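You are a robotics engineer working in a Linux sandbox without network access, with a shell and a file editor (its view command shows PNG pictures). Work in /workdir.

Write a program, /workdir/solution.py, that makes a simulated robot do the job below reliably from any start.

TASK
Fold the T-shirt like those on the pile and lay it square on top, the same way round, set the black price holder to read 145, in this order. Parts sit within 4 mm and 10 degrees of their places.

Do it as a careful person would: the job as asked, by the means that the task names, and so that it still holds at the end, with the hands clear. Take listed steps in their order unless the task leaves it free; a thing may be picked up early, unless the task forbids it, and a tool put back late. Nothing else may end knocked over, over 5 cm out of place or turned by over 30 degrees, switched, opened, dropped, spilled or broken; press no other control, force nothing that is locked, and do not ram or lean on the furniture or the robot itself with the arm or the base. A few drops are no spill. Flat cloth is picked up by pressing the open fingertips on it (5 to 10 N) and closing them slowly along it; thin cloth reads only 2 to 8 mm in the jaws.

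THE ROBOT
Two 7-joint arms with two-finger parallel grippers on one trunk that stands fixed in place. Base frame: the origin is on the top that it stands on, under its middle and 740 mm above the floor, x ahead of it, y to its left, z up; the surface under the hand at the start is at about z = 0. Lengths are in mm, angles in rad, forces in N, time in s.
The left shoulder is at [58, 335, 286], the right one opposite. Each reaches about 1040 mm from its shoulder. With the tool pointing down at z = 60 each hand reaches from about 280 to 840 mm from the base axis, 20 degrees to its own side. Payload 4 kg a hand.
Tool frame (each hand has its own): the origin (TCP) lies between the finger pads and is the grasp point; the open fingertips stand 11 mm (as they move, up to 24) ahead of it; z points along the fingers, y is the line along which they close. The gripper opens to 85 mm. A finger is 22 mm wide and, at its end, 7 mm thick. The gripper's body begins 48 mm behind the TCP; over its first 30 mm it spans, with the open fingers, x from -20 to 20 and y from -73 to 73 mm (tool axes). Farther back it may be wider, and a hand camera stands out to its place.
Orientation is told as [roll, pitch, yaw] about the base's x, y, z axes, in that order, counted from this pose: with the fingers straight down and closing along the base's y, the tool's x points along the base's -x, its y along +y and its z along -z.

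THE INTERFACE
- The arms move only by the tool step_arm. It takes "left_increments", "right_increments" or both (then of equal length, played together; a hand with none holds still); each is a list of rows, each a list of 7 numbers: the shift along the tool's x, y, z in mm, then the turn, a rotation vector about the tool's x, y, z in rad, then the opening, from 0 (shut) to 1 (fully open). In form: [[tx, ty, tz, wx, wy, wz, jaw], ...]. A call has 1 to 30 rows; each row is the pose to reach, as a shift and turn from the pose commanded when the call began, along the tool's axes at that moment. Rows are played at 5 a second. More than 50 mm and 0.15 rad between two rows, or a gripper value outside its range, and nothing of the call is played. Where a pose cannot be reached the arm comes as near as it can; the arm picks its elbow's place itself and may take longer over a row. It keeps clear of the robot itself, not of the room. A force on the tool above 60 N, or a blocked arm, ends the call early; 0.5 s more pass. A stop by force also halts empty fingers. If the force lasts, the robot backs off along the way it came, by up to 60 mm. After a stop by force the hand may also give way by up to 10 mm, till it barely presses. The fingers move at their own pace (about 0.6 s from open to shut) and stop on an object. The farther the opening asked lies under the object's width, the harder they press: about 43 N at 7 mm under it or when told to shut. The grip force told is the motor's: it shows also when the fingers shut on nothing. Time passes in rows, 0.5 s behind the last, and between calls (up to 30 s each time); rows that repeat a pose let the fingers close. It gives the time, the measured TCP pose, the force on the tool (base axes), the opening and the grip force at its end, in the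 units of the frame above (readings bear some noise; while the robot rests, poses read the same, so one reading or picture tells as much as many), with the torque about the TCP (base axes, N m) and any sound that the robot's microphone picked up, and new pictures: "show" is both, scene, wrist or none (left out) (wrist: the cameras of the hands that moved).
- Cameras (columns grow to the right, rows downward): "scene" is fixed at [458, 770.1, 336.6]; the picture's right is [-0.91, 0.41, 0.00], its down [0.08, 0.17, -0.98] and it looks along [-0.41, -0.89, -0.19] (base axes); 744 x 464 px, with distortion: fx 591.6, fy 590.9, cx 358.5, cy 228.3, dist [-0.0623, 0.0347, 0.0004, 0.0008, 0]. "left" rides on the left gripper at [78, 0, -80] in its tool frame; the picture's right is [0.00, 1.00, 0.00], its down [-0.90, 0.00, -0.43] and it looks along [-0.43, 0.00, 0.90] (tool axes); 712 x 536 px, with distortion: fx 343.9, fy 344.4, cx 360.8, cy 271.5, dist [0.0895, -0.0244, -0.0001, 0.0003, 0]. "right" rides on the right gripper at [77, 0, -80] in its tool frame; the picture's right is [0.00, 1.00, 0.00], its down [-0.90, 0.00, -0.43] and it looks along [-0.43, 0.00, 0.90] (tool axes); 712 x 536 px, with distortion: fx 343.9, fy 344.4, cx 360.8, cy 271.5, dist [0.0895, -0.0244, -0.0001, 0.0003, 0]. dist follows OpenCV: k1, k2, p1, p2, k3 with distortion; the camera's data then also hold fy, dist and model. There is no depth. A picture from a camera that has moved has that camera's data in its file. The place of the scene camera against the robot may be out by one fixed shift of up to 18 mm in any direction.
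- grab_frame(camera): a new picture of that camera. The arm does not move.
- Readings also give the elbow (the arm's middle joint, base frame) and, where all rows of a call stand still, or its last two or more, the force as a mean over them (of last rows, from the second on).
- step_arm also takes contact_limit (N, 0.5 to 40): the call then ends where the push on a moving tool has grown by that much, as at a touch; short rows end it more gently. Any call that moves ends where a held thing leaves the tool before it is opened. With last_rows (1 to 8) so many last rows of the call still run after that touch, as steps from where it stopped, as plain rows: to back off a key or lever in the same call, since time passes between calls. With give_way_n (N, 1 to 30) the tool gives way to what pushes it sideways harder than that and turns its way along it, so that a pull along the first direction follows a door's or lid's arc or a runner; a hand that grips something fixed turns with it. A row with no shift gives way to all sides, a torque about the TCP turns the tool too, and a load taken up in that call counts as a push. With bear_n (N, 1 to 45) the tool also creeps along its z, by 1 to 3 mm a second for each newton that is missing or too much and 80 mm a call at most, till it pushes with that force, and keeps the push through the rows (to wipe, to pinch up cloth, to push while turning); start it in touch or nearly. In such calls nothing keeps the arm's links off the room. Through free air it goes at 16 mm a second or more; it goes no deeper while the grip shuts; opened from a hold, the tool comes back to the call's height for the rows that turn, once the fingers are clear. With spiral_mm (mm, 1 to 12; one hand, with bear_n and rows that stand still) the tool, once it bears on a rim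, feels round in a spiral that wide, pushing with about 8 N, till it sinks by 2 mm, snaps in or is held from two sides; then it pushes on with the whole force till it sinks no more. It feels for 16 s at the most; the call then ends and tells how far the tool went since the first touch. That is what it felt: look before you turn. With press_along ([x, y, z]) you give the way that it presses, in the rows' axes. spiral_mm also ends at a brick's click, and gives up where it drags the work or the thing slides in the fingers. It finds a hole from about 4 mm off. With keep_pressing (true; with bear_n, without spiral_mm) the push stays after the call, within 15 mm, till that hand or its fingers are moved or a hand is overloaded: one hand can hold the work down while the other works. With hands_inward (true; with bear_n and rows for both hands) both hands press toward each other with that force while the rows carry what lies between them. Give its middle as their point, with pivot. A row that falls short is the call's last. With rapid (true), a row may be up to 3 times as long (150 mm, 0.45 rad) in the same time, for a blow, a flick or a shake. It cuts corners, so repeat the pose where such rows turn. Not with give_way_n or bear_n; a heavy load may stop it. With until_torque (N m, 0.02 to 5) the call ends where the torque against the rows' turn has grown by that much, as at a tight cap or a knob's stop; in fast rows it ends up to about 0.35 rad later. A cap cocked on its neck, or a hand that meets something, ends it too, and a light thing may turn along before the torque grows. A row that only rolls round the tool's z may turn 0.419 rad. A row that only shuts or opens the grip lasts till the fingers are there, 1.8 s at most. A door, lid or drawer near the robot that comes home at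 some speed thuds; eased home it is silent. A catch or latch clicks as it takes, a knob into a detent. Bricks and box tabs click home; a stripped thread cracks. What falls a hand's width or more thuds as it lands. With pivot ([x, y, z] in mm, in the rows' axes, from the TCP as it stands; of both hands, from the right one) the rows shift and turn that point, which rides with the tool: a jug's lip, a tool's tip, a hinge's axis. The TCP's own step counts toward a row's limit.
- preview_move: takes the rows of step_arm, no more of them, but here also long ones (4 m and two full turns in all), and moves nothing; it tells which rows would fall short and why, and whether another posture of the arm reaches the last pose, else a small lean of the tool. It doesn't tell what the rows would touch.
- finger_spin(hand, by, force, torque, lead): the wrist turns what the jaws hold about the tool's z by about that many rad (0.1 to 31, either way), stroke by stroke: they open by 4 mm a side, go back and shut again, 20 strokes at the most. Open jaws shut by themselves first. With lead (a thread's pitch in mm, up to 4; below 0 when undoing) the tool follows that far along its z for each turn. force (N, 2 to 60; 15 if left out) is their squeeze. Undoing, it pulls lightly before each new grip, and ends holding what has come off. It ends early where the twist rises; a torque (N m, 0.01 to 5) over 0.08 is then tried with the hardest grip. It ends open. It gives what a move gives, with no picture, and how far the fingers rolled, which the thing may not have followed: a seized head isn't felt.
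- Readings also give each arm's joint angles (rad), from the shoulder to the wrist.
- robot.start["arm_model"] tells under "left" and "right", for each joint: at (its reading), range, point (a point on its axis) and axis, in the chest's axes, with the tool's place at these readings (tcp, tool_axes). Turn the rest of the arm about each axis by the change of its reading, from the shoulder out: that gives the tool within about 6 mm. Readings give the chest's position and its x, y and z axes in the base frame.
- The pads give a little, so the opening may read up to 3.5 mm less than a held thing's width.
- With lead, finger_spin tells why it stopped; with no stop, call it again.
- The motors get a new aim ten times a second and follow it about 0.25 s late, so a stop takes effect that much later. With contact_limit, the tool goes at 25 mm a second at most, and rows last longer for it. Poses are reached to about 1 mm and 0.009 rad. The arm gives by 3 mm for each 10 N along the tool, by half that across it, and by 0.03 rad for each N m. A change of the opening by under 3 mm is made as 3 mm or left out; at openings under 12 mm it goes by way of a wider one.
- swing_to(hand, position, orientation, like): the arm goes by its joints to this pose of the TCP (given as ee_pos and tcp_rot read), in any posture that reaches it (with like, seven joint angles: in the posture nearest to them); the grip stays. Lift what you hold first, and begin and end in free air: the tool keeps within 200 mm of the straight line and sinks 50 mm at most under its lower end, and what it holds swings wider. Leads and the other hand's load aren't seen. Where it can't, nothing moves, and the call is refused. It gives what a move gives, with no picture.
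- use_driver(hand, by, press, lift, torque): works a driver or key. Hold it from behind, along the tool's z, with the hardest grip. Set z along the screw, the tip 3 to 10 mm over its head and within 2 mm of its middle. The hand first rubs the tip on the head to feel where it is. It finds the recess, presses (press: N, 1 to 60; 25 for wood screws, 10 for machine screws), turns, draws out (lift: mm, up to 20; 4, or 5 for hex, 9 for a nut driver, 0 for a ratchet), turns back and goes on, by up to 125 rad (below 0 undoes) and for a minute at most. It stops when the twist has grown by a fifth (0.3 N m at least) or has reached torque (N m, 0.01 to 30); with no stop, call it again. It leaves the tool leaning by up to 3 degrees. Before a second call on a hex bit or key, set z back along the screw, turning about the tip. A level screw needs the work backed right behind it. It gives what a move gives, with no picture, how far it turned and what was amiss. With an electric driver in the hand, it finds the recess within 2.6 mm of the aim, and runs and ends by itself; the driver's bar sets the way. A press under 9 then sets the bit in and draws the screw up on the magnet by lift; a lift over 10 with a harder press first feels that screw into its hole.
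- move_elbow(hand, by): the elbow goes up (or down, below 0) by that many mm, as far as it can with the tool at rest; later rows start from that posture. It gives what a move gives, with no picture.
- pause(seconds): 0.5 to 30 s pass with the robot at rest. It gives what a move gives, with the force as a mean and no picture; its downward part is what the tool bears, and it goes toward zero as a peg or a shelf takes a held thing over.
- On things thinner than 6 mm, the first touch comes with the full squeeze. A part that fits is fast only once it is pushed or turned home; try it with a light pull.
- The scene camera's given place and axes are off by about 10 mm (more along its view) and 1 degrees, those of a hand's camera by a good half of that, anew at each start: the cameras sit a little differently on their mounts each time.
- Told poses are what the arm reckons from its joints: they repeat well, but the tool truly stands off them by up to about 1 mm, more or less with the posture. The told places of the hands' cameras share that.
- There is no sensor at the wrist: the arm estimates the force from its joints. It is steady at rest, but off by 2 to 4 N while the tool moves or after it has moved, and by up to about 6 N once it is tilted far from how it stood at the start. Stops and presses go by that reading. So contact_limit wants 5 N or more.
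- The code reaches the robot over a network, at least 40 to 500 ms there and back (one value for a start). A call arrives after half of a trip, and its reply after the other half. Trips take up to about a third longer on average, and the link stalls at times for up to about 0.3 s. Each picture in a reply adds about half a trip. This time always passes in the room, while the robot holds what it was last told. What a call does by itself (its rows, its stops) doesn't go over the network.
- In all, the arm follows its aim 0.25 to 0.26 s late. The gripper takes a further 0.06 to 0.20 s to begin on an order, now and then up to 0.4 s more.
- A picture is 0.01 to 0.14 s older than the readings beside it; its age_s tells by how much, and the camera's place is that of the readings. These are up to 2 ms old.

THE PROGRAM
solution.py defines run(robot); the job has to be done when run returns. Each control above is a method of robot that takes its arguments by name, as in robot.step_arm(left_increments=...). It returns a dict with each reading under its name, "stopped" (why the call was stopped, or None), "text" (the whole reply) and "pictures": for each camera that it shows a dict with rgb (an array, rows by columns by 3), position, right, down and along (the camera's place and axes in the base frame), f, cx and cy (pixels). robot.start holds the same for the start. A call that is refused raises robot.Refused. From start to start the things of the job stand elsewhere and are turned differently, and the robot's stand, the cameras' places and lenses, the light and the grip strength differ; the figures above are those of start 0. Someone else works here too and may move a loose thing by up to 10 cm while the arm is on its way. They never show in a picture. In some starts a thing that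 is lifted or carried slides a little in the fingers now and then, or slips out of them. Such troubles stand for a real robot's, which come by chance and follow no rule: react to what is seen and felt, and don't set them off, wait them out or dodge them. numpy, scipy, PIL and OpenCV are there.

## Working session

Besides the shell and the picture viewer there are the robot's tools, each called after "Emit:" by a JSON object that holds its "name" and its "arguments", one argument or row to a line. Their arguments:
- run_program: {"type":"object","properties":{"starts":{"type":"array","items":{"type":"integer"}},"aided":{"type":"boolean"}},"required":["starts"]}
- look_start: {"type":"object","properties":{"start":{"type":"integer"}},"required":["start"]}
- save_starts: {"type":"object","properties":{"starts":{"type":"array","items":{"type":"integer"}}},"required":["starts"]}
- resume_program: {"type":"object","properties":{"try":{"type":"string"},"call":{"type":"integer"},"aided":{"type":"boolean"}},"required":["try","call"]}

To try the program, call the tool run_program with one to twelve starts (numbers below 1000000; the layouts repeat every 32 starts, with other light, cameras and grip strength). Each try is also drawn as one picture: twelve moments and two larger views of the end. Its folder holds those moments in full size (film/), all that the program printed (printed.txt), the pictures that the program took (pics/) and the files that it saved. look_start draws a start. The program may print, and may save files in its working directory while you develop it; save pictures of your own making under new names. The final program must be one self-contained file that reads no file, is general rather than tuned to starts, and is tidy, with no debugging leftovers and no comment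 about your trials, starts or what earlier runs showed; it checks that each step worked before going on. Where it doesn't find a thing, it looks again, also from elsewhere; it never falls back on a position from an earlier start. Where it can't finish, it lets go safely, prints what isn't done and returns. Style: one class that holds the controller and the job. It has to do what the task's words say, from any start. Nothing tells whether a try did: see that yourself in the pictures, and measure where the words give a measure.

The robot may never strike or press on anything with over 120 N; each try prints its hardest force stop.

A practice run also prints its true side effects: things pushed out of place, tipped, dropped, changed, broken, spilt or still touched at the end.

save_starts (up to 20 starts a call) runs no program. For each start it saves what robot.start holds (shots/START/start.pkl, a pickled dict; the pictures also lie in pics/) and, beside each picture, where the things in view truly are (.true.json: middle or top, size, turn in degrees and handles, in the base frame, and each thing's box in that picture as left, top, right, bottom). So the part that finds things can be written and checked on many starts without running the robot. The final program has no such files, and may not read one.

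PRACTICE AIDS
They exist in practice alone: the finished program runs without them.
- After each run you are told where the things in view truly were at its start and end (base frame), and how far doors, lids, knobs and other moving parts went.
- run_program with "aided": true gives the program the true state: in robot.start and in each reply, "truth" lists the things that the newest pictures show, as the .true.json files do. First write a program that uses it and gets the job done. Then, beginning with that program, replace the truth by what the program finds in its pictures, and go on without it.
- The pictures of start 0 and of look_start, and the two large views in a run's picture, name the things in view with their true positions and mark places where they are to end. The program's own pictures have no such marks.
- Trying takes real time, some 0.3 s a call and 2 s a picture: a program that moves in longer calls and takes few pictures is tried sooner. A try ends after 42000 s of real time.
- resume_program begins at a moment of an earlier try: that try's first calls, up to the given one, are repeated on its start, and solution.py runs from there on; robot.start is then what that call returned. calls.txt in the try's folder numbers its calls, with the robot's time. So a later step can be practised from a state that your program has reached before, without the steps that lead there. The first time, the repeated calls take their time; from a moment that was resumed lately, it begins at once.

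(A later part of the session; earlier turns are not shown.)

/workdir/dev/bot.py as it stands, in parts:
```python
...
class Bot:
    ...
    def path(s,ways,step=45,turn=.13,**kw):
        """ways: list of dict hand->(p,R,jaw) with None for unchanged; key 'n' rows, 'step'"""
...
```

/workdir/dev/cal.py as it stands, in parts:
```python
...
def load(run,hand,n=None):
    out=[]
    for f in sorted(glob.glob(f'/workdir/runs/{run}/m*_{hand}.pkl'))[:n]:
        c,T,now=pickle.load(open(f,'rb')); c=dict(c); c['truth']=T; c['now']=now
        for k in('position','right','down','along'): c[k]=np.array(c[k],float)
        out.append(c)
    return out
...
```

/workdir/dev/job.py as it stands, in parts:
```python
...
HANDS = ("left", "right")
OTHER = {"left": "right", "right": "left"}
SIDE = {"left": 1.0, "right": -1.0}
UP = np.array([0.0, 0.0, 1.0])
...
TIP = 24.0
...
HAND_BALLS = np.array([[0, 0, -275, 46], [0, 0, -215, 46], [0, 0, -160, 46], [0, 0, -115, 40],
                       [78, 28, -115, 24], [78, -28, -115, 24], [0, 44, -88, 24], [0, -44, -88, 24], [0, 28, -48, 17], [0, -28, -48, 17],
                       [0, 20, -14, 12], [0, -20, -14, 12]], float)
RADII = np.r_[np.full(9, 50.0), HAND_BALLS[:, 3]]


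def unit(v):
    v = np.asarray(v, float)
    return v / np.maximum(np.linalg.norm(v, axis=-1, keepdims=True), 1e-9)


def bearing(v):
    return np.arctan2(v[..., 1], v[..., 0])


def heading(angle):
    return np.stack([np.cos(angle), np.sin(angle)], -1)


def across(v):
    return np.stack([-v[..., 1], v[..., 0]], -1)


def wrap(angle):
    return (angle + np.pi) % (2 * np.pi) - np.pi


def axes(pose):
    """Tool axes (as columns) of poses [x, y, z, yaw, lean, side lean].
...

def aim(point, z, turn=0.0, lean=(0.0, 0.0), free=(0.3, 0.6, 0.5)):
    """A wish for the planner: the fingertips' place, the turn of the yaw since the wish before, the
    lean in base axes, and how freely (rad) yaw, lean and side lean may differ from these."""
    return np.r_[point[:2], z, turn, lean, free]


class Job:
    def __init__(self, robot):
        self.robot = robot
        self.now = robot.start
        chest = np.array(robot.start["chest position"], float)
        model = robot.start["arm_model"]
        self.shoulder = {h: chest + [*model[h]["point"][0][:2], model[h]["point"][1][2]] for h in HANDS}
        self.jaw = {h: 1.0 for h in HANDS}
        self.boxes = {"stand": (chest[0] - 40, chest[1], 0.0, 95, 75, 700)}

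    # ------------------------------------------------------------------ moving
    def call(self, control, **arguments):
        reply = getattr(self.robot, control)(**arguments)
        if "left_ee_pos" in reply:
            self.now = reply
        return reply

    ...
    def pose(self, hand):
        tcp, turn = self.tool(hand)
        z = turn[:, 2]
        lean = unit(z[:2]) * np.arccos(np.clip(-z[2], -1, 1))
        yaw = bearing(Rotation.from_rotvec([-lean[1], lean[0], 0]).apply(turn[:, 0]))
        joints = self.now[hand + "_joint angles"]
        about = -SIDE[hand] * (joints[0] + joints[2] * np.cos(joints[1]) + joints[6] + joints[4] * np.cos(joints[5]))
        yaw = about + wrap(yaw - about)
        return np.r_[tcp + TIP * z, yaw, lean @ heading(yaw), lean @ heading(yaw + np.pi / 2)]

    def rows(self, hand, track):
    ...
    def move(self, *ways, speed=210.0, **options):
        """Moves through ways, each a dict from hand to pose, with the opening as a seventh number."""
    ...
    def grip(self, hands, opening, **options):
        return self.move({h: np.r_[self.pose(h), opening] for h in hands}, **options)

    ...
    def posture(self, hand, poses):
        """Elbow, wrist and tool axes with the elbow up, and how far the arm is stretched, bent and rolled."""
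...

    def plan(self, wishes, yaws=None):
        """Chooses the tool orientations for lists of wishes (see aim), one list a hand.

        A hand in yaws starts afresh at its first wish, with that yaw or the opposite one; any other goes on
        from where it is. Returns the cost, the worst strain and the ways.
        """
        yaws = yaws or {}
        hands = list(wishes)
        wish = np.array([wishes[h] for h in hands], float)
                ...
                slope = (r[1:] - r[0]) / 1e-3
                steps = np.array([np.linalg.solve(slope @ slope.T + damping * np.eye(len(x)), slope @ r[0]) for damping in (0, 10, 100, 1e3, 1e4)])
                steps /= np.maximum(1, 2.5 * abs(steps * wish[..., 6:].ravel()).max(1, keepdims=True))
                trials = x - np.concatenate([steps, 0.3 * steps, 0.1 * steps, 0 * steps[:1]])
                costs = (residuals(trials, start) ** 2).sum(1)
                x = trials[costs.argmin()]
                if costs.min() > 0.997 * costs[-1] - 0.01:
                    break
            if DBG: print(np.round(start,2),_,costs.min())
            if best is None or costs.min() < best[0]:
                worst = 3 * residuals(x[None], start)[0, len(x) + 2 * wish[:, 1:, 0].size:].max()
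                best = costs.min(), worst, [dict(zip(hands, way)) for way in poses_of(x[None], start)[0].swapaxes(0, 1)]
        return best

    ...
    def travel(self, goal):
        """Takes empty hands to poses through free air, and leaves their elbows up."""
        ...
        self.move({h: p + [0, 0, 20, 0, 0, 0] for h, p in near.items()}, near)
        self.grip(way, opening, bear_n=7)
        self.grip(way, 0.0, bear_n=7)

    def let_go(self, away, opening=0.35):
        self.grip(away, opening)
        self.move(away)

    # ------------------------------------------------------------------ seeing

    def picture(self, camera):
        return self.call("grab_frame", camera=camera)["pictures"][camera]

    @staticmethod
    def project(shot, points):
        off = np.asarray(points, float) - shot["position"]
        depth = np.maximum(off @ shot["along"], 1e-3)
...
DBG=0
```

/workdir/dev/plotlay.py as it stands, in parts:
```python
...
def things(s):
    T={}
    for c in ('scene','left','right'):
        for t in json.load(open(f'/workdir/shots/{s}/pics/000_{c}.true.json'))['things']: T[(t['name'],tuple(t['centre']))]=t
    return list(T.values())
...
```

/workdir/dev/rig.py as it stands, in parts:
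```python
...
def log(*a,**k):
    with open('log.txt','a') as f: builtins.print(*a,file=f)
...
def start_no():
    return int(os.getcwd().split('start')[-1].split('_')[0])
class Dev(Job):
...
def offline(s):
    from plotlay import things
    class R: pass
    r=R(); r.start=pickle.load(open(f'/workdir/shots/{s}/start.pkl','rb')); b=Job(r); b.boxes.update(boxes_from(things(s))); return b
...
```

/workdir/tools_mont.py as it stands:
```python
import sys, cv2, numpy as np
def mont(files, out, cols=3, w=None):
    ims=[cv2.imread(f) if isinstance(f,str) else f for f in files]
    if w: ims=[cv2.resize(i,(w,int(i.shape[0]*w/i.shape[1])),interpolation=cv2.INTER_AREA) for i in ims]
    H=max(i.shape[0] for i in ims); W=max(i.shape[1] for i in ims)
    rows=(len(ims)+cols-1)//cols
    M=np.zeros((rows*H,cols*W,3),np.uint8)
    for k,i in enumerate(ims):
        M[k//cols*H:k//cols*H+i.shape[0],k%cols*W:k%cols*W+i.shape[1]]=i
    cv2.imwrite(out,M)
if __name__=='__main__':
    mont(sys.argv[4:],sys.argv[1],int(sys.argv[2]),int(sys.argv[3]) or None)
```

View /workdir/view/a.jpg

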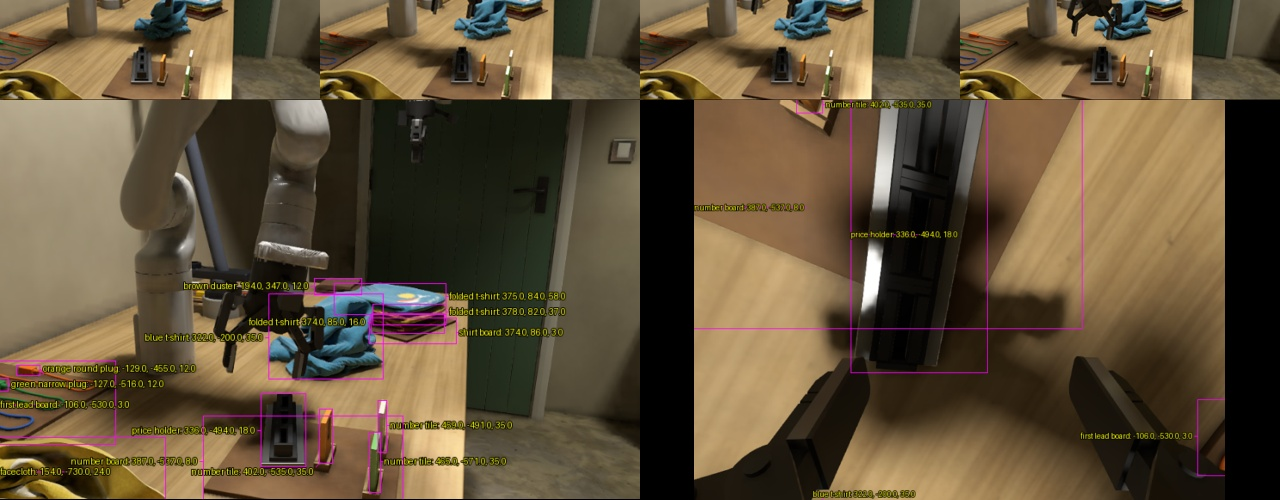

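```bash
cd /workdir/dev && python - <<'E'
s=open('job.py').read()
s=s.replace("            if DBG: print(np.round(start,2),_,costs.min())\n","").replace("DBG=0\n","").replace("DBG=0","")
s=s.replace('''RADII = np.r_[np.full(9, 50.0), HAND_BALLS[:, 3]]
''','''RADII = np.r_[np.full(9, 50.0), HAND_BALLS[:, 3]]
CAMERA, SIGHT = np.array([78.0, 0.0, -104.0]), np.array([-0.28, 0.0, 0.96])
SURVEY = {"left": [[380, 200, 380, -1.57, 0, 0], [350, 130, 300, -0.6, -0.1, 0.3], [430, 100, 340, 0, 0, 0],
                   [400, 100, 300, 0.8, 0.35, 0], [350, 120, 380, 1.57, 0, -0.1]],
          "right": [[330, -330, 400, -1.57, 0, 0.15], [330, -400, 300, -0.6, -0.1, -0.3], [430, -480, 340, 0, 0, 0],
                    [400, -420, 300, 0.8, 0.35, 0], [380, -400, 380, 1.57, 0, 0]]}
CELL = 2.0
GRID = np.stack(np.meshgrid(np.arange(-80, 780, CELL), np.arange(-820, 820, CELL), indexing="ij"), -1)

PRICE = "145"
PITCH, SLOT_DEPTH, TILE_HEIGHT, TILE_TOP, TILE_GRIP = 48.0, 18.0, 58.0, 64.0, 20.0
''')
s=s.replace('''def aim(point''','''def as_pose(tip, turn, about):
    """The pose with these tool axes whose yaw lies nearest to about."""
    z = turn[:, 2]
    lean = unit(z[:2]) * np.arccos(np.clip(-z[2], -1, 1))
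    yaw = about + wrap(bearing(Rotation.from_rotvec([-lean[1], lean[0], 0]).apply(turn[:, 0])) - about)
    return np.r_[tip, yaw, lean @ heading(yaw), lean @ heading(yaw + np.pi / 2)]


def frames(places):
    """Axes (as columns) of things at places [x, y, z, yaw, pitch, roll]."""
    return Rotation.from_euler("ZYX", np.array(places)[..., 3:6]).as_matrix()


def raised(flat, z):
    return np.concatenate([flat, np.broadcast_to(z, flat.shape[:-1])[..., None]], -1)


def ring(hx, hy, z, x=0.0):
    corners = np.array([[x - hx, -hy, z], [x + hx, -hy, z], [x + hx, hy, z], [x - hx, hy, z]], float)
    return np.stack([corners, np.roll(corners, -1, 0)], 1)


# Edges of the holder and of a tile, from the middle of their tops. A digit reads along x and faces -y.
HOLDER = np.concatenate([ring(78, 25, -23), ring(78, 25, -23), ring(75, 16, -18), ring(72, 10.5, 0)]
                        + [ring(19.6, 4.2, 0, x) for x in (-PITCH, 0, PITCH)])
TILE = np.concatenate([ring(18, 3, 0), ring(18, 3, 0), np.stack([ring(18, 3, 0)[:, 0], ring(18, 3, -38)[:, 0]], 1)])


def aim(point''')
s=s.replace('''        z = turn[:, 2]
        lean = unit(z[:2]) * np.arccos(np.clip(-z[2], -1, 1))
        yaw = bearing(Rotation.from_rotvec([-lean[1], lean[0], 0]).apply(turn[:, 0]))
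        joints''','''        joints''')
s=s.replace('''        yaw = about + wrap(yaw - about)
        return np.r_[tcp + TIP * z, yaw, lean @ heading(yaw), lean @ heading(yaw + np.pi / 2)]
''','''        return as_pose(tcp + TIP * turn[:, 2], turn, about)
''')
s=s.replace('''        self.jaw = {h: 1.0 for h in HANDS}
''','''        self.jaw = {h: 1.0 for h in HANDS}
        self.mount = {h: np.zeros(6) for h in HANDS}
''')
i=s.index("    # ------------------------------------------------------------------ seeing")
head,tail=s[:i],s[i:]
tail=tail.replace('''    def picture(self, camera):
        return self.call("grab_frame", camera=camera)["pictures"][camera]
''','''    def picture(self, hand):
        return self.mounted(self.call("grab_frame", camera=hand)["pictures"][hand], self.mount[hand])

    def view(self, hand, target, yaw, distance, lean=0.0):
        """Pictures of a point with the camera on the side yaw: one, or none where the arm can't."""
        steps = np.array([0, -0.2, 0.2, -0.4, 0.4])
        poses = np.array(list(itertools.product([0], [0], [0], wrap(yaw) + np.array([0, -2, 2]) * np.pi, lean + steps, steps)))
        poses[:, :3] = target - axes(poses) @ (CAMERA + distance * SIGHT)
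        strain = self.strain_of(hand, poses)
        best = np.argmin(strain + 10 * np.hypot(poses[:, 4] - lean, poses[:, 5]))
        if strain[best] > 5:
            return []
        self.travel({hand: poses[best]})
        return [self.picture(hand)]

    @staticmethod
    def mounted(shot, fix):
        """The picture with its camera shifted and turned on its mount by fix."""
        frame = np.array([shot["right"], shot["down"], shot["along"]])
        right, down, along = Rotation.from_rotvec(fix[3:] / 400).as_matrix() @ frame
        return {**shot, "position": shot["position"] + fix[:3] @ frame, "right": right, "down": down, "along": along}
''')
tail=tail.rstrip()+'''

    def ground(self, shot, pixels, z=0.0):
        rays = self.rays(shot, pixels)
        return shot["position"] + rays * ((z - shot["position"][2]) / rays[:, 2:])

    def sample(self, shot, points, image=None):
        """The picture's values at an array of points; nan outside of it and behind the fingers."""
        image = shot["rgb"] if image is None else image
        u, v = np.moveaxis(self.project(shot, points).astype(np.float32), -1, 0)
        values = cv2.remap(image, u, v, cv2.INTER_LINEAR).astype(np.float32)
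        hidden = (v > 335) & (abs(u - shot["cx"]) > 100) if shot.get("open", True) else v > 345
        values[hidden | (u < 1) | (u > image.shape[1] - 2) | (v < 1) | (v > image.shape[0] - 2)] = np.nan
        return values

    def overhead(self, shots, z, grid=GRID):
        """A map of the plane at height z: the median of the pictures, black where none shows it."""
        stack = np.sort([self.sample(shot, raised(grid, z)) for shot in shots], 0)
        count = np.isfinite(stack).sum(0, keepdims=True)
        return np.nan_to_num(np.take_along_axis(stack, np.maximum(count - 1, 0) // 2, 0) + np.take_along_axis(stack, count // 2, 0))[0] / 2

    def matches(self, shots, reach):
        """Pixels at which pairs of pictures show the same spot of the table's plane."""
        step, size = 1.5, 18
        middle = np.mean([shot["position"][:2] for shot in shots], 0)
        grid = raised(np.stack(np.meshgrid(*[np.arange(m - 360, m + 360, step) for m in middle], indexing="ij"), -1), 0.0)
        edge, maps, found = size + reach, [], []
        for shot in shots:
            flat = self.sample(shot, grid, np.log(cv2.GaussianBlur(shot["rgb"].astype(np.float32).mean(2), (0, 0), 0.7) + 12))
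            seen = cv2.erode(np.isfinite(flat).astype(np.uint8), np.ones((41, 41)))
            flat = np.nan_to_num(flat, nan=np.nanmean(flat))
            detail = cv2.GaussianBlur(flat, (0, 0), 0.8) - cv2.GaussianBlur(flat, (0, 0), 4)
            maps.append((np.tanh(detail / 0.02), np.pad(seen[edge:-edge - 1, edge:-edge - 1], (edge, edge + 1))))
        for i, j in itertools.combinations(range(len(shots)), 2):
            (first, seen), (second, also_seen) = maps[i], maps[j]
            spots, pairs = cv2.goodFeaturesToTrack(first, 120, 0.02, 14, mask=seen & also_seen, blockSize=15), []
            for x, y in [] if spots is None else spots[:, 0].astype(int):
                score = cv2.matchTemplate(second[y - edge:y + edge + 1, x - edge:x + edge + 1],
                                          first[y - size:y + size + 1, x - size:x + size + 1], cv2.TM_CCOEFF_NORMED)
                _, best, _, (u, v) = cv2.minMaxLoc(score)
                if best > 0.55 and 0 < min(u, v) and max(u, v) < 2 * reach:
                    w = score[v - 1:v + 2, u - 1:u + 2].astype(float)
                    twist = (w[0, 0] + w[2, 2] - w[0, 2] - w[2, 0]) / 4
                    curve = np.array([[w[:, 1] @ [1, -2, 1], twist], [twist, w[1] @ [1, -2, 1]]])
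                    if np.linalg.eigvalsh(curve)[1] < -0.008:
                        peak = np.array([v, u]) - reach - np.linalg.solve(curve, [w[2, 1] - w[0, 1], w[1, 2] - w[1, 0]]) / 2
                        pairs.append((grid[y, x], grid[y, x] + np.r_[peak * step, 0]))
            if pairs:
                found.append((i, j, *(self.project(shots[k], spots) for k, spots in zip((i, j), zip(*pairs)))))
        return found

    def calibrate(self, shots):
        """Finds how a hand's camera sits on its mount, from the grain of the table in several of its pictures."""
        fix = np.zeros(6)
        for reach, scales in ((24, (8, 3, 1.5)), (5, (1, 0.6))):
            matches = self.matches([self.mounted(shot, fix) for shot in shots], reach)

            def misses(trial):
                moved = [self.mounted(shot, trial) for shot in shots]
                return np.concatenate([self.ground(moved[i], a) - self.ground(moved[j], b) for i, j, a, b in matches])[:, :2]

            for scale in np.repeat(scales, 4) if matches else ():
                miss = misses(fix)
                slope = np.stack([misses(fix + step) - miss for step in np.eye(6)], -1).reshape(-1, 6)
                weighted = slope.T * np.repeat((1 + (miss ** 2).sum(1) / scale ** 2) ** -2, 2)
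                fix = fix - np.linalg.solve(weighted @ slope + 0.05 * np.eye(6), weighted @ miss.ravel() + 0.05 * fix)
        return fix

    def survey(self):
        """Pictures of the whole table from both hands, with which their cameras are calibrated."""
        shots = {h: [] for h in HANDS}
        self.mount = {h: np.zeros(6) for h in HANDS}
        for poses in zip(*SURVEY.values()):
            self.travel({h: np.r_[pose, 1.0] for h, pose in zip(SURVEY, poses)})
            for hand in HANDS:
                shots[hand].append(self.picture(hand))
        self.mount = {h: self.calibrate(shots[h]) for h in HANDS}
        return [self.mounted(shot, self.mount[h]) for h in HANDS for shot in shots[h]]

    @staticmethod
    def search(score, mean, spread, rounds=10, count=300):
        """Maximises score, which rates rows of numbers, by drawing ever nearer round the best."""
        random = np.random.default_rng(0)
        mean, shape = np.array(mean, float), np.diag(np.array(spread, float))
        for _ in range(rounds):
            trials = mean + random.standard_normal((count, len(mean))) @ shape
            best = trials[np.argsort(-score(trials))[:count // 10]]
            mean, shape = best.mean(0), np.linalg.cholesky(0.75 * np.cov(best.T) + 0.25 * shape.T @ shape).T
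        return mean, score(mean[None])[0]

    def fit_edges(self, shots, edges, place, spread):
        """The place near the given one at which a thing's edges lie best on those in the pictures, and how well."""
        counts = [max(2, int(np.linalg.norm(b - a) / 7)) for a, b in edges]
        points = np.concatenate([np.linspace(a, b, count + 2)[1:-1] for (a, b), count in zip(edges, counts)])
        along = np.repeat(unit(edges[:, 1] - edges[:, 0]), counts, 0)
        for blur, share in ((2.0, 1.0), (0.7, 0.3)):
            views, turn = [], frames(place)
            for shot in shots:
                image = cv2.GaussianBlur(np.log(cv2.GaussianBlur(shot["rgb"].astype(np.float32), (0, 0), 0.5) + 12), (0, 0), blur)
                dv, du = np.gradient(image, axis=(0, 1))
                u, v = across(unit(self.project(shot, place[:3] + (points + along) @ turn.T) - self.project(shot, place[:3] + points @ turn.T))).T
                views.append((shot, blur * np.stack([du * du, 2 * du * dv, dv * dv], -1).sum(2), np.c_[u * u, u * v, v * v]))

            def score(places):
                where = places[:, None, :3] + points @ frames(places).swapaxes(1, 2)
                step = np.sqrt(np.maximum(np.nan_to_num([(self.sample(shot, where, image) * way).sum(-1) for shot, image, way in views]), 0))
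                return (step / (step + 0.12)).mean((0, 2))

            place, quality = self.search(score, place, share * np.array(spread))
        return place, quality

    @staticmethod
    def bar(angle, hx, hy, cell, y=0.0, hole=None):
        """A kernel that averages a map over a turned rectangle, or over a frame round a hole."""
        size = int(np.hypot(hx, hy + abs(y)) / cell) + 2
        grid = cell * (np.moveaxis(np.indices((2 * size + 1,) * 2), 0, -1) - size)
        off = abs(np.stack([grid @ heading(angle), grid @ across(heading(angle)) - y], -1))
        outer, inner = (np.clip((half - off) / cell + 0.5, 0, 1).prod(-1) for half in ([hx, hy], hole or [-cell, -cell]))
        return ((outer - inner) / (outer - inner).sum()).astype(np.float32)

    def rectangles(self, inside, outside, hx, hy, rim=12):
        """For each cell of GRID, the best score and turn of a rectangle rated by two maps: in it and round it."""
        angles = np.arange(0, np.pi, 0.08)
        scores = np.array([cv2.filter2D(inside.astype(np.float32), -1, self.bar(a, hx - 4, hy - 4, CELL))
                           + cv2.filter2D(outside.astype(np.float32), -1, self.bar(a, hx + 4 + rim, hy + 4 + rim, CELL, hole=[hx + 4, hy + 4]))
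                           for a in angles])
        return scores.max(0), angles[scores.argmax(0)]

    def off_robot(self):
        feet = np.array([*(s[:2] for s in self.shoulder.values()), self.boxes["stand"][:2]])
        return np.linalg.norm(GRID[:, :, None] - feet, axis=-1).min(-1) > 90

    # ------------------------------------------------------------------ the price

    def find_holder(self, shots):
        """The rough place of the holder: a colourless bar on the warm colours of the table and boards."""
        image = self.overhead(shots, 14.0)
        warmth = (image[..., 0] - image[..., 2]) / (image.sum(-1) + 20)
        warmth /= np.median(warmth[image.sum(-1) > 60])
        grey = np.clip(1.6 - 2 * abs(warmth), 0, 1) * image.any(-1) * self.off_robot()
        score, angle = self.rectangles(grey, np.clip(2 * warmth - 0.6, 0, 1), 78, 25)
        best = np.unravel_index(score.argmax(), score.shape)
        return np.r_[GRID[best], 31, angle[best], 0, 0], score[best]

    def find_boards(self, shots, near):
        """Places of brown boards of the size that the tiles stand on, the likeliest first."""
        image = self.overhead(shots, 5.0)
        red = np.log((image[..., 0] + 8) / (image[..., 1] + 8))
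        brown = np.clip((red - np.median(red[image.sum(-1) > 60])) / 0.06 - 0.7, 0, 1)
        score, angle = self.rectangles(brown, -brown, 85, 100)
        score -= np.linalg.norm(GRID - near[:2], axis=-1) / 1000
        boards = []
        for _ in range(3):
            best = np.unravel_index(score.argmax(), score.shape)
            boards.append(np.r_[GRID[best], 6, angle[best], 0, 0])
            score[np.linalg.norm(GRID - GRID[best], axis=-1) < 150] = -9
        return boards

    def find_tiles(self, shots, near):
        """Places of upright tiles: bars at the height of their tops that all pictures show alike."""
        steps, angles = np.arange(-140, 140, 1.0), np.arange(0, np.pi, 0.15)
        grid = np.stack(np.meshgrid(near[0] + steps, near[1] + steps, indexing="ij"), -1)
        scores = []
        maps = [np.log(self.sample(shot, raised(grid, TILE_TOP)) + 12).mean(-1) for shot in shots]
        seen = [cv2.erode(np.isfinite(m).astype(np.uint8), np.ones((15, 15))) for m in maps]
        for angle in angles:
            total = 0
            for image, weight in zip(maps, seen):
                middle, left, right = (cv2.filter2D(np.nan_to_num(image, nan=4), -1, self.bar(angle, 15, 1.2, 1.0, y)) for y in (0, 5.5, -5.5))
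                total += weight * np.clip(middle - np.maximum(left, right), -0.1, 0.6)
            scores.append(total / (sum(seen) + 1))
        score, angle = np.max(scores, 0), angles[np.argmax(scores, 0)]
        places = []
        for _ in range(len(PRICE) + 3):
            best = np.unravel_index(score.argmax(), score.shape)
            places.append(self.fit_edges(shots, TILE, np.r_[grid[best], TILE_TOP, angle[best], 0, 0], [2, 2, 0.5, 0.05, 0.001, 0.001])[0])
            score[np.linalg.norm(grid - grid[best], axis=-1) < 25] = -9
        return places

    def face(self, shots, place):
        """The front of a tile as the pictures show it: 1 on the tile's colour, less on ink."""
        x, z = np.meshgrid(np.arange(-15, 15, 0.5), np.arange(-3, -40, -0.5))
        turn, faces, weights = frames(place), [], []
        for shot in shots:
            grey = self.sample(shot, place[:3] + np.stack([x, 0 * x - 3, z], -1) @ turn.T).sum(-1) + 10
            slant = unit(shot["position"] - place[:3]) @ -turn[:, 1]
            if slant > 0.15 and np.isfinite(grey).all():
                faces.append(np.minimum(grey / np.percentile(grey, 70), 1))
                weights.append(slant ** 2)
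        return np.average(faces, 0, weights).astype(np.float32) if faces else np.ones(x.shape, np.float32)

    @staticmethod
    def likeness(face, digit):
        """How well (up to 1) a tile's front shows this digit, upright."""
        if face.std() < 0.06:
            return 0.0
        drawn = cv2.putText(np.zeros((200, 200), np.uint8), digit, (40, 160), cv2.FONT_HERSHEY_SIMPLEX, 5.5, 255, 22)
        x, y, width, height = cv2.boundingRect(drawn)
        best = 0.0
        for tall, wide in itertools.product(range(44, 68, 4), (0.7, 0.8, 0.9)):
            ink = cv2.resize(drawn[y:y + height, x:x + width], (int(wide * tall * width / height), tall), interpolation=cv2.INTER_AREA)
            for left in range(face.shape[1] - ink.shape[1]):
                pass
            paper = np.pad(1 - face, 24)
            ink = np.pad(ink, (((80 - tall) // 2,) * 2, ((60 - ink.shape[1]) // 2,) * 2)).astype(np.float32)
            best = max(best, cv2.matchTemplate(paper, ink, cv2.TM_CCOEFF_NORMED).max())
        return best

    def read_tiles(self, shots, places):
        """Each digit of the price that the pictures show on a tile at one of the places, with that place."""
        found = {}
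        for place in places:
            for turned in (place, place + [0, 0, 0, np.pi, 0, 0]):
                face = self.face(shots, turned)
                likeness, digit = max((self.likeness(face, digit), digit) for digit in PRICE)
                if likeness > found.get(digit, (0.6,))[0]:
                    found[digit] = likeness, turned
        return {digit: place for digit, (_, place) in found.items()}
'''
tail=tail.replace('''            for left in range(face.shape[1] - ink.shape[1]):
                pass
''','')
head=head.replace('''    def plan(self, wishes''','''    def strain_of(self, hand, poses):
        """The worst strain in each of one hand's poses, with the other hand where it is."""
        return self.strain({hand: poses, OTHER[hand]: np.broadcast_to(self.pose(OTHER[hand]), poses.shape)}).max(-1)

    def plan(self, wishes''')
open('job.py','w').write(head+tail)
E
cat > t1.py <<'E'
from rig import *
from plotlay import things
import sys; sys.path.insert(0,'..')
from tools_mont import mont
D=pickle.load(open('var/D.pkl','rb')); ims=[]
for s,(S,C) in D.items():
    b=offline(s); T=things(s); t0=time.time()
    h,q=b.find_holder(S); B=b.find_boards(S,h); tb=[t for t in T if t['name']=='number board']
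    print(s,f'{q:.2f}',B[0][:2]-tb[0]['centre'][:2] if tb else B[0][:2],end=' ')
    tl=np.array([t['centre'][:2] for t in T if t['name']=='number tile']).reshape(-1,2)
    P=b.find_tiles(C,B[0])
    for p in P:
        F=[b.face(C,p+[0,0,0,a,0,0]) for a in (0,np.pi)]; f=max(F,key=np.std)
        print(f'{np.linalg.norm(tl-p[:2],axis=1).min() if len(tl) else -1:.1f}','/'.join(f'{b.likeness(f,d):.2f}'[1:] for d in PRICE),end=' | '); ims.append(np.dstack([f*255]*3).astype(np.uint8))
    print(len(C),round(time.time()-t0,1))
mont(ims,'../view/a.jpg',18)
E
python t1.py
```

```text
0 1.98 [144. 158.] 59.3 .53/.52/.53 | 26.5 .49/.58/.59 | 128.9 .54/.56/.48 | 0.1 .00/.00/.00 | 81.4 .46/.55/.44 | 27.5 .41/.35/.42 | 3 5.0
1 1.88 [4. 0.] 0.3 .88/.65/.53 | 0.7 .69/.78/.64 | 1.0 .54/.56/.84 | 195.7 .33/.41/.43 | 113.7 .44/.46/.50 | 97.4 .00/.00/.00 | 5 6.4
2 1.95 [ 2. -1.] 1.3 .88/.66/.53 | 2.0 .70/.80/.66 | 116.6 .40/.34/.46 | 142.7 .36/.51/.42 | 56.4 .00/.00/.00 | 164.7 .47/.48/.50 | 5 6.3
4 1.83 [ 1. -2.] 0.6 .88/.66/.53 | 0.9 .54/.55/.84 | 91.2 .38/.52/.46 | 23.8 .42/.52/.50 | 110.2 .39/.50/.50 | 0.9 .70/.80/.65 | 5 6.6
5 1.98 [ 1. -1.] 11.2 .79/.67/.66 | 0.7 .54/.56/.85 | 0.7 .88/.65/.53 | 45.6 .38/.45/.49 | 20.1 .56/.61/.59 | 22.6 .52/.52/.50 | 5 6.8
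6 1.94 [5. 2.] 1.0 .89/.65/.53 | 0.6 .54/.55/.85 | 170.9 .29/.43/.35 | 100.3 .00/.00/.00 | 54.8 .42/.46/.45 | 1.1 .69/.78/.65 | 5 6.7
7 1.73 [ 1. -4.] 1.4 .89/.66/.54 | 0.8 .53/.55/.85 | 11.7 .91/.66/.53 | 1.1 .70/.79/.66 | 80.3 .39/.53/.45 | 22.9 .45/.53/.53 | 5 7.2
8 1.89 [ 3. -5.] 1.2 .53/.54/.86 | 0.7 .88/.65/.53 | 86.4 .47/.53/.54 | 12.4 .71/.79/.63 | 82.6 .00/.00/.00 | 71.4 .32/.52/.43 | 5 7.2
9 1.69 [-14.  -8.] 1.8 .88/.66/.53 | 1.4 .70/.79/.65 | 160.6 .00/.00/.00 | 15.5 .62/.60/.62 | 107.9 .39/.43/.41 | 25.5 .44/.57/.54 | 5 7.2
10 1.98 [ 2. -4.] 0.5 .52/.55/.84 | 0.5 .87/.65/.53 | 110.1 .00/.00/.00 | 0.4 .69/.79/.64 | 39.8 .53/.60/.47 | 36.4 .40/.50/.41 | 5 6.8
11 1.72 [ 4. -1.] 1.9 .53/.55/.85 | 1.6 .89/.66/.54 | 0.9 .71/.80/.66 | 19.3 .47/.42/.45 | 18.2 .46/.57/.59 | 147.3 .62/.49/.43 | 5 6.7
12 1.98 [ 4. -2.] 1.8 .70/.79/.65 | 1.2 .88/.65/.53 | 54.7 .38/.57/.52 | 195.8 .42/.57/.53 | 18.4 .51/.57/.62 | 0.9 .53/.55/.84 | 5 6.7
```

View /workdir/view/a.jpg

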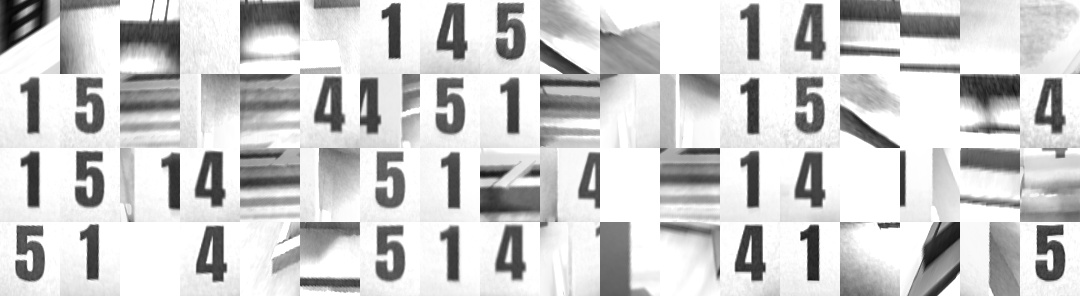

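```bash
cd /workdir/dev && python - <<'E'
s=open('job.py').read()
i=s.index("        drawn = cv2.putText"); j=s.index("    def read_tiles")
s=s[:i]+'''        drawn = cv2.putText(np.zeros((200, 200), np.uint8), digit, (40, 160), cv2.FONT_HERSHEY_SIMPLEX, 5.5, 255, 28)
        x, y, width, height = cv2.boundingRect(drawn)
        scores = []
        for tall, wide in itertools.product((48, 54, 60), (0.55, 0.65, 0.8)):
            ink = cv2.resize(drawn[y:y + height, x:x + width], (int(wide * tall * width / height), tall), interpolation=cv2.INTER_AREA)
            ink = np.pad(ink, ((3, 3), ((48 - ink.shape[1]) // 2,) * 2)).astype(np.float32)
            scores.append(cv2.matchTemplate(np.pad(1 - face, ((4, 0), (0, 0))), ink, cv2.TM_CCOEFF_NORMED).max())
        return max(scores)

'''+s[j:]
s=s.replace("range(len(PRICE) + 3)","range(len(PRICE) + 4)")
s=s.rstrip()+'''

    def hand_for(self, point):
        return min(HANDS, key=lambda h: abs(np.linalg.norm(point[:2] - self.shoulder[h][:2]) - 430))

    def views(self, target, yaws, distance, lean=0.0):
        """Pictures of a point from several sides, by the hand that it suits best."""
        hand = self.hand_for(target)
        self.stand_by(OTHER[hand])
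        ahead = bearing(target - self.shoulder[hand])
        yaws = sorted(wrap(np.array(yaws) - ahead) + ahead, key=lambda yaw: yaw * np.sign(ahead - self.pose(hand)[3] + 1e-6))
        return [shot for yaw in yaws for shot in self.view(hand, target, yaw, distance, lean)]

    def stand_by(self, hand):
        pose = np.r_[self.shoulder[hand][:2] + [330, SIDE[hand] * 150], 330, 0, 0, 0]
        if np.linalg.norm(self.pose(hand)[:3] - pose[:3]) > 20:
            self.travel({hand: pose})

    def locate_holder(self, rough):
        shots = self.views(rough[:3], rough[3] + np.pi * np.array([0, 0.5, 1, 1.5]), 190)
        return self.fit_edges(shots, HOLDER, rough, [3, 3, 2, 0.04, 0.03, 0.05])

    def locate_tiles(self, boards):
        for board in boards:
            shots = self.views(board[:3] + 30 * UP, board[3] + np.pi * np.array([0, 0.5, 1, 1.5]), 270, -0.15)
            tiles = self.read_tiles(shots, self.find_tiles(shots, board))
            if tiles:
                return tiles
        return {}

    def seat(self, holder, digit):
        """The place of a digit's tile when it is in the holder."""
        return np.r_[holder[:3] + frames(holder) @ [PITCH * (PRICE.index(digit) - 1), 0, TILE_HEIGHT - SLOT_DEPTH], holder[3:]]

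    @staticmethod
    def holding(place, yaw, lean):
        """The pose of a hand that holds a tile at a place by its faces, with this yaw and lean against it."""
        turn = frames(place)
        return as_pose(place[:3] - TILE_GRIP * turn[:, 2], turn @ axes([0, 0, 0, yaw, lean, 0]), place[3] + yaw)

    def choose_hold(self, tile, seat):
        """The hand, yaw and lean with which a tile is best taken from its place to its seat."""
        options = []
        for hand, yaw, lean in itertools.product(HANDS, np.pi * np.arange(-2, 3), np.arange(-0.6, 0.61, 0.1)):
            poses = np.array([self.holding(tile, yaw, lean), self.holding(seat, yaw, lean)])
            poses = np.r_[poses, poses + [0, 0, 70, 0, 0, 0]]
            roll = self.posture(hand, poses)[5]
            options.append((self.strain_of(hand, poses).max() + 20 * abs(lean) + abs(roll).max() + 50 * (hand != self.hand_for(tile)), hand, yaw, lean))
        return min(options)[1:]

    def insert(self, tile, holder, digit):
        seat = self.seat(holder, digit)
        hand, yaw, lean = self.choose_hold(tile, seat)
        print("hold", hand, yaw, lean)
        take, put = self.holding(tile, yaw, lean), self.holding(seat, yaw, lean)
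        up, out = np.r_[UP, 0, 0, 0], np.r_[frames(seat)[:, 2], 0, 0, 0]
        self.travel({hand: np.r_[take + 70 * up, 0.3]})
        self.picture(hand)
        self.move({hand: take + 25 * up})
        self.move({hand: take}, speed=80)
        self.grip([hand], 0.0)
        self.move({hand: take + 20 * up}, speed=50)
        self.move({hand: take + 80 * up}, {hand: put + 75 * up})
        self.picture(hand)
        self.move({hand: put + (SLOT_DEPTH + 8) * out})
        self.move({hand: put + (SLOT_DEPTH + 4) * out})
        self.picture(hand)
        self.move({hand: put - 3 * out}, speed=20, contact_limit=6)
        print("short", digit, (self.pose(hand) - put)[:3] @ frames(seat))
        self.picture(hand)
        self.grip([hand], 0.25)
        self.move({hand: put + 70 * out})
'''
open('job.py','w').write(s)
E
cat > exp.py <<'E'
from rig import *
from plotlay import things
def run(robot):
    b=Dev(robot); s=start_no(); T=things(s%32)
    S=b.survey(); log('mount',b.mount)
    h,q=b.find_holder(S); B=b.find_boards(S,h); pickle.dump((S,b.mount),open('survey.pkl','wb'))
    tiles=b.locate_tiles(B); log('tiles',tiles)
    h,q=b.locate_holder(h); log('holder',h,q)
    if not tiles: return
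    a=list(tiles.values())[0][3]
    if abs(wrap(h[3]-a))>np.pi/2: h=h*[1,1,1,1,-1,-1]+[0,0,0,np.pi,0,0]
    h[3]=wrap(h[3])
    for d in sorted(tiles,key=lambda d:np.linalg.norm(tiles[d][:2]-h[:2])):
        t=tiles[d]; t[3]=h[3]+wrap(t[3]-h[3]); b.insert(t,h,d)
    b.views(h[:3]+[0,0,20],[h[3]-np.pi/2],220,-.3)
E
cat ../solution.py; python t1.py | cut -c1-170 | head -5
```

```text
import sys, importlib
sys.path.insert(0,'/workdir/dev')
def run(robot):
    import exp
    exp.run(robot)
0 1.98 [144. 158.] 59.3 .22/.23/.15 | 26.5 0.03/0.11/.05 | 128.9 .13/.35/.08 | 0.1 .00/.00/.00 | 81.4 .12/.13/.07 | 27.5 .28/.15/.32 | 146.4 .28/.42/.25 | 3 5.3
1 1.88 [4. 0.] 0.3 .90/.69/.60 | 0.7 .67/.74/.64 | 1.0 .48/.52/.85 | 195.7 .07/.29/.23 | 113.7 .06/.21/.05 | 97.4 .00/.00/.00 | 112.6 0.01/.20/.10 | 5 7.0
2 1.95 [ 2. -1.] 1.3 .91/.70/.59 | 2.0 .69/.76/.66 | 116.6 .15/.18/.18 | 142.7 .15/.39/.15 | 56.4 .00/.00/.00 | 164.7 .18/.19/.18 | 2.5 .46/.50/.85 | 5 6.9
4 1.83 [ 1. -2.] 0.6 .91/.70/.60 | 0.9 .47/.51/.86 | 91.2 .12/.31/.21 | 23.8 .33/.30/.35 | 110.2 .12/.28/.19 | 0.9 .69/.76/.65 | 153.3 .26/.15/.16 | 5 7.1
5 1.98 [ 1. -1.] 11.2 0.12/0.08/.01 | 0.7 .47/.51/.86 | 0.7 .90/.70/.60 | 45.6 .15/.26/.12 | 20.1 .02/0.06/.00 | 22.6 .24/.15/.20 | 12.3 .08/0.01/0.08 | 5 7.0
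```

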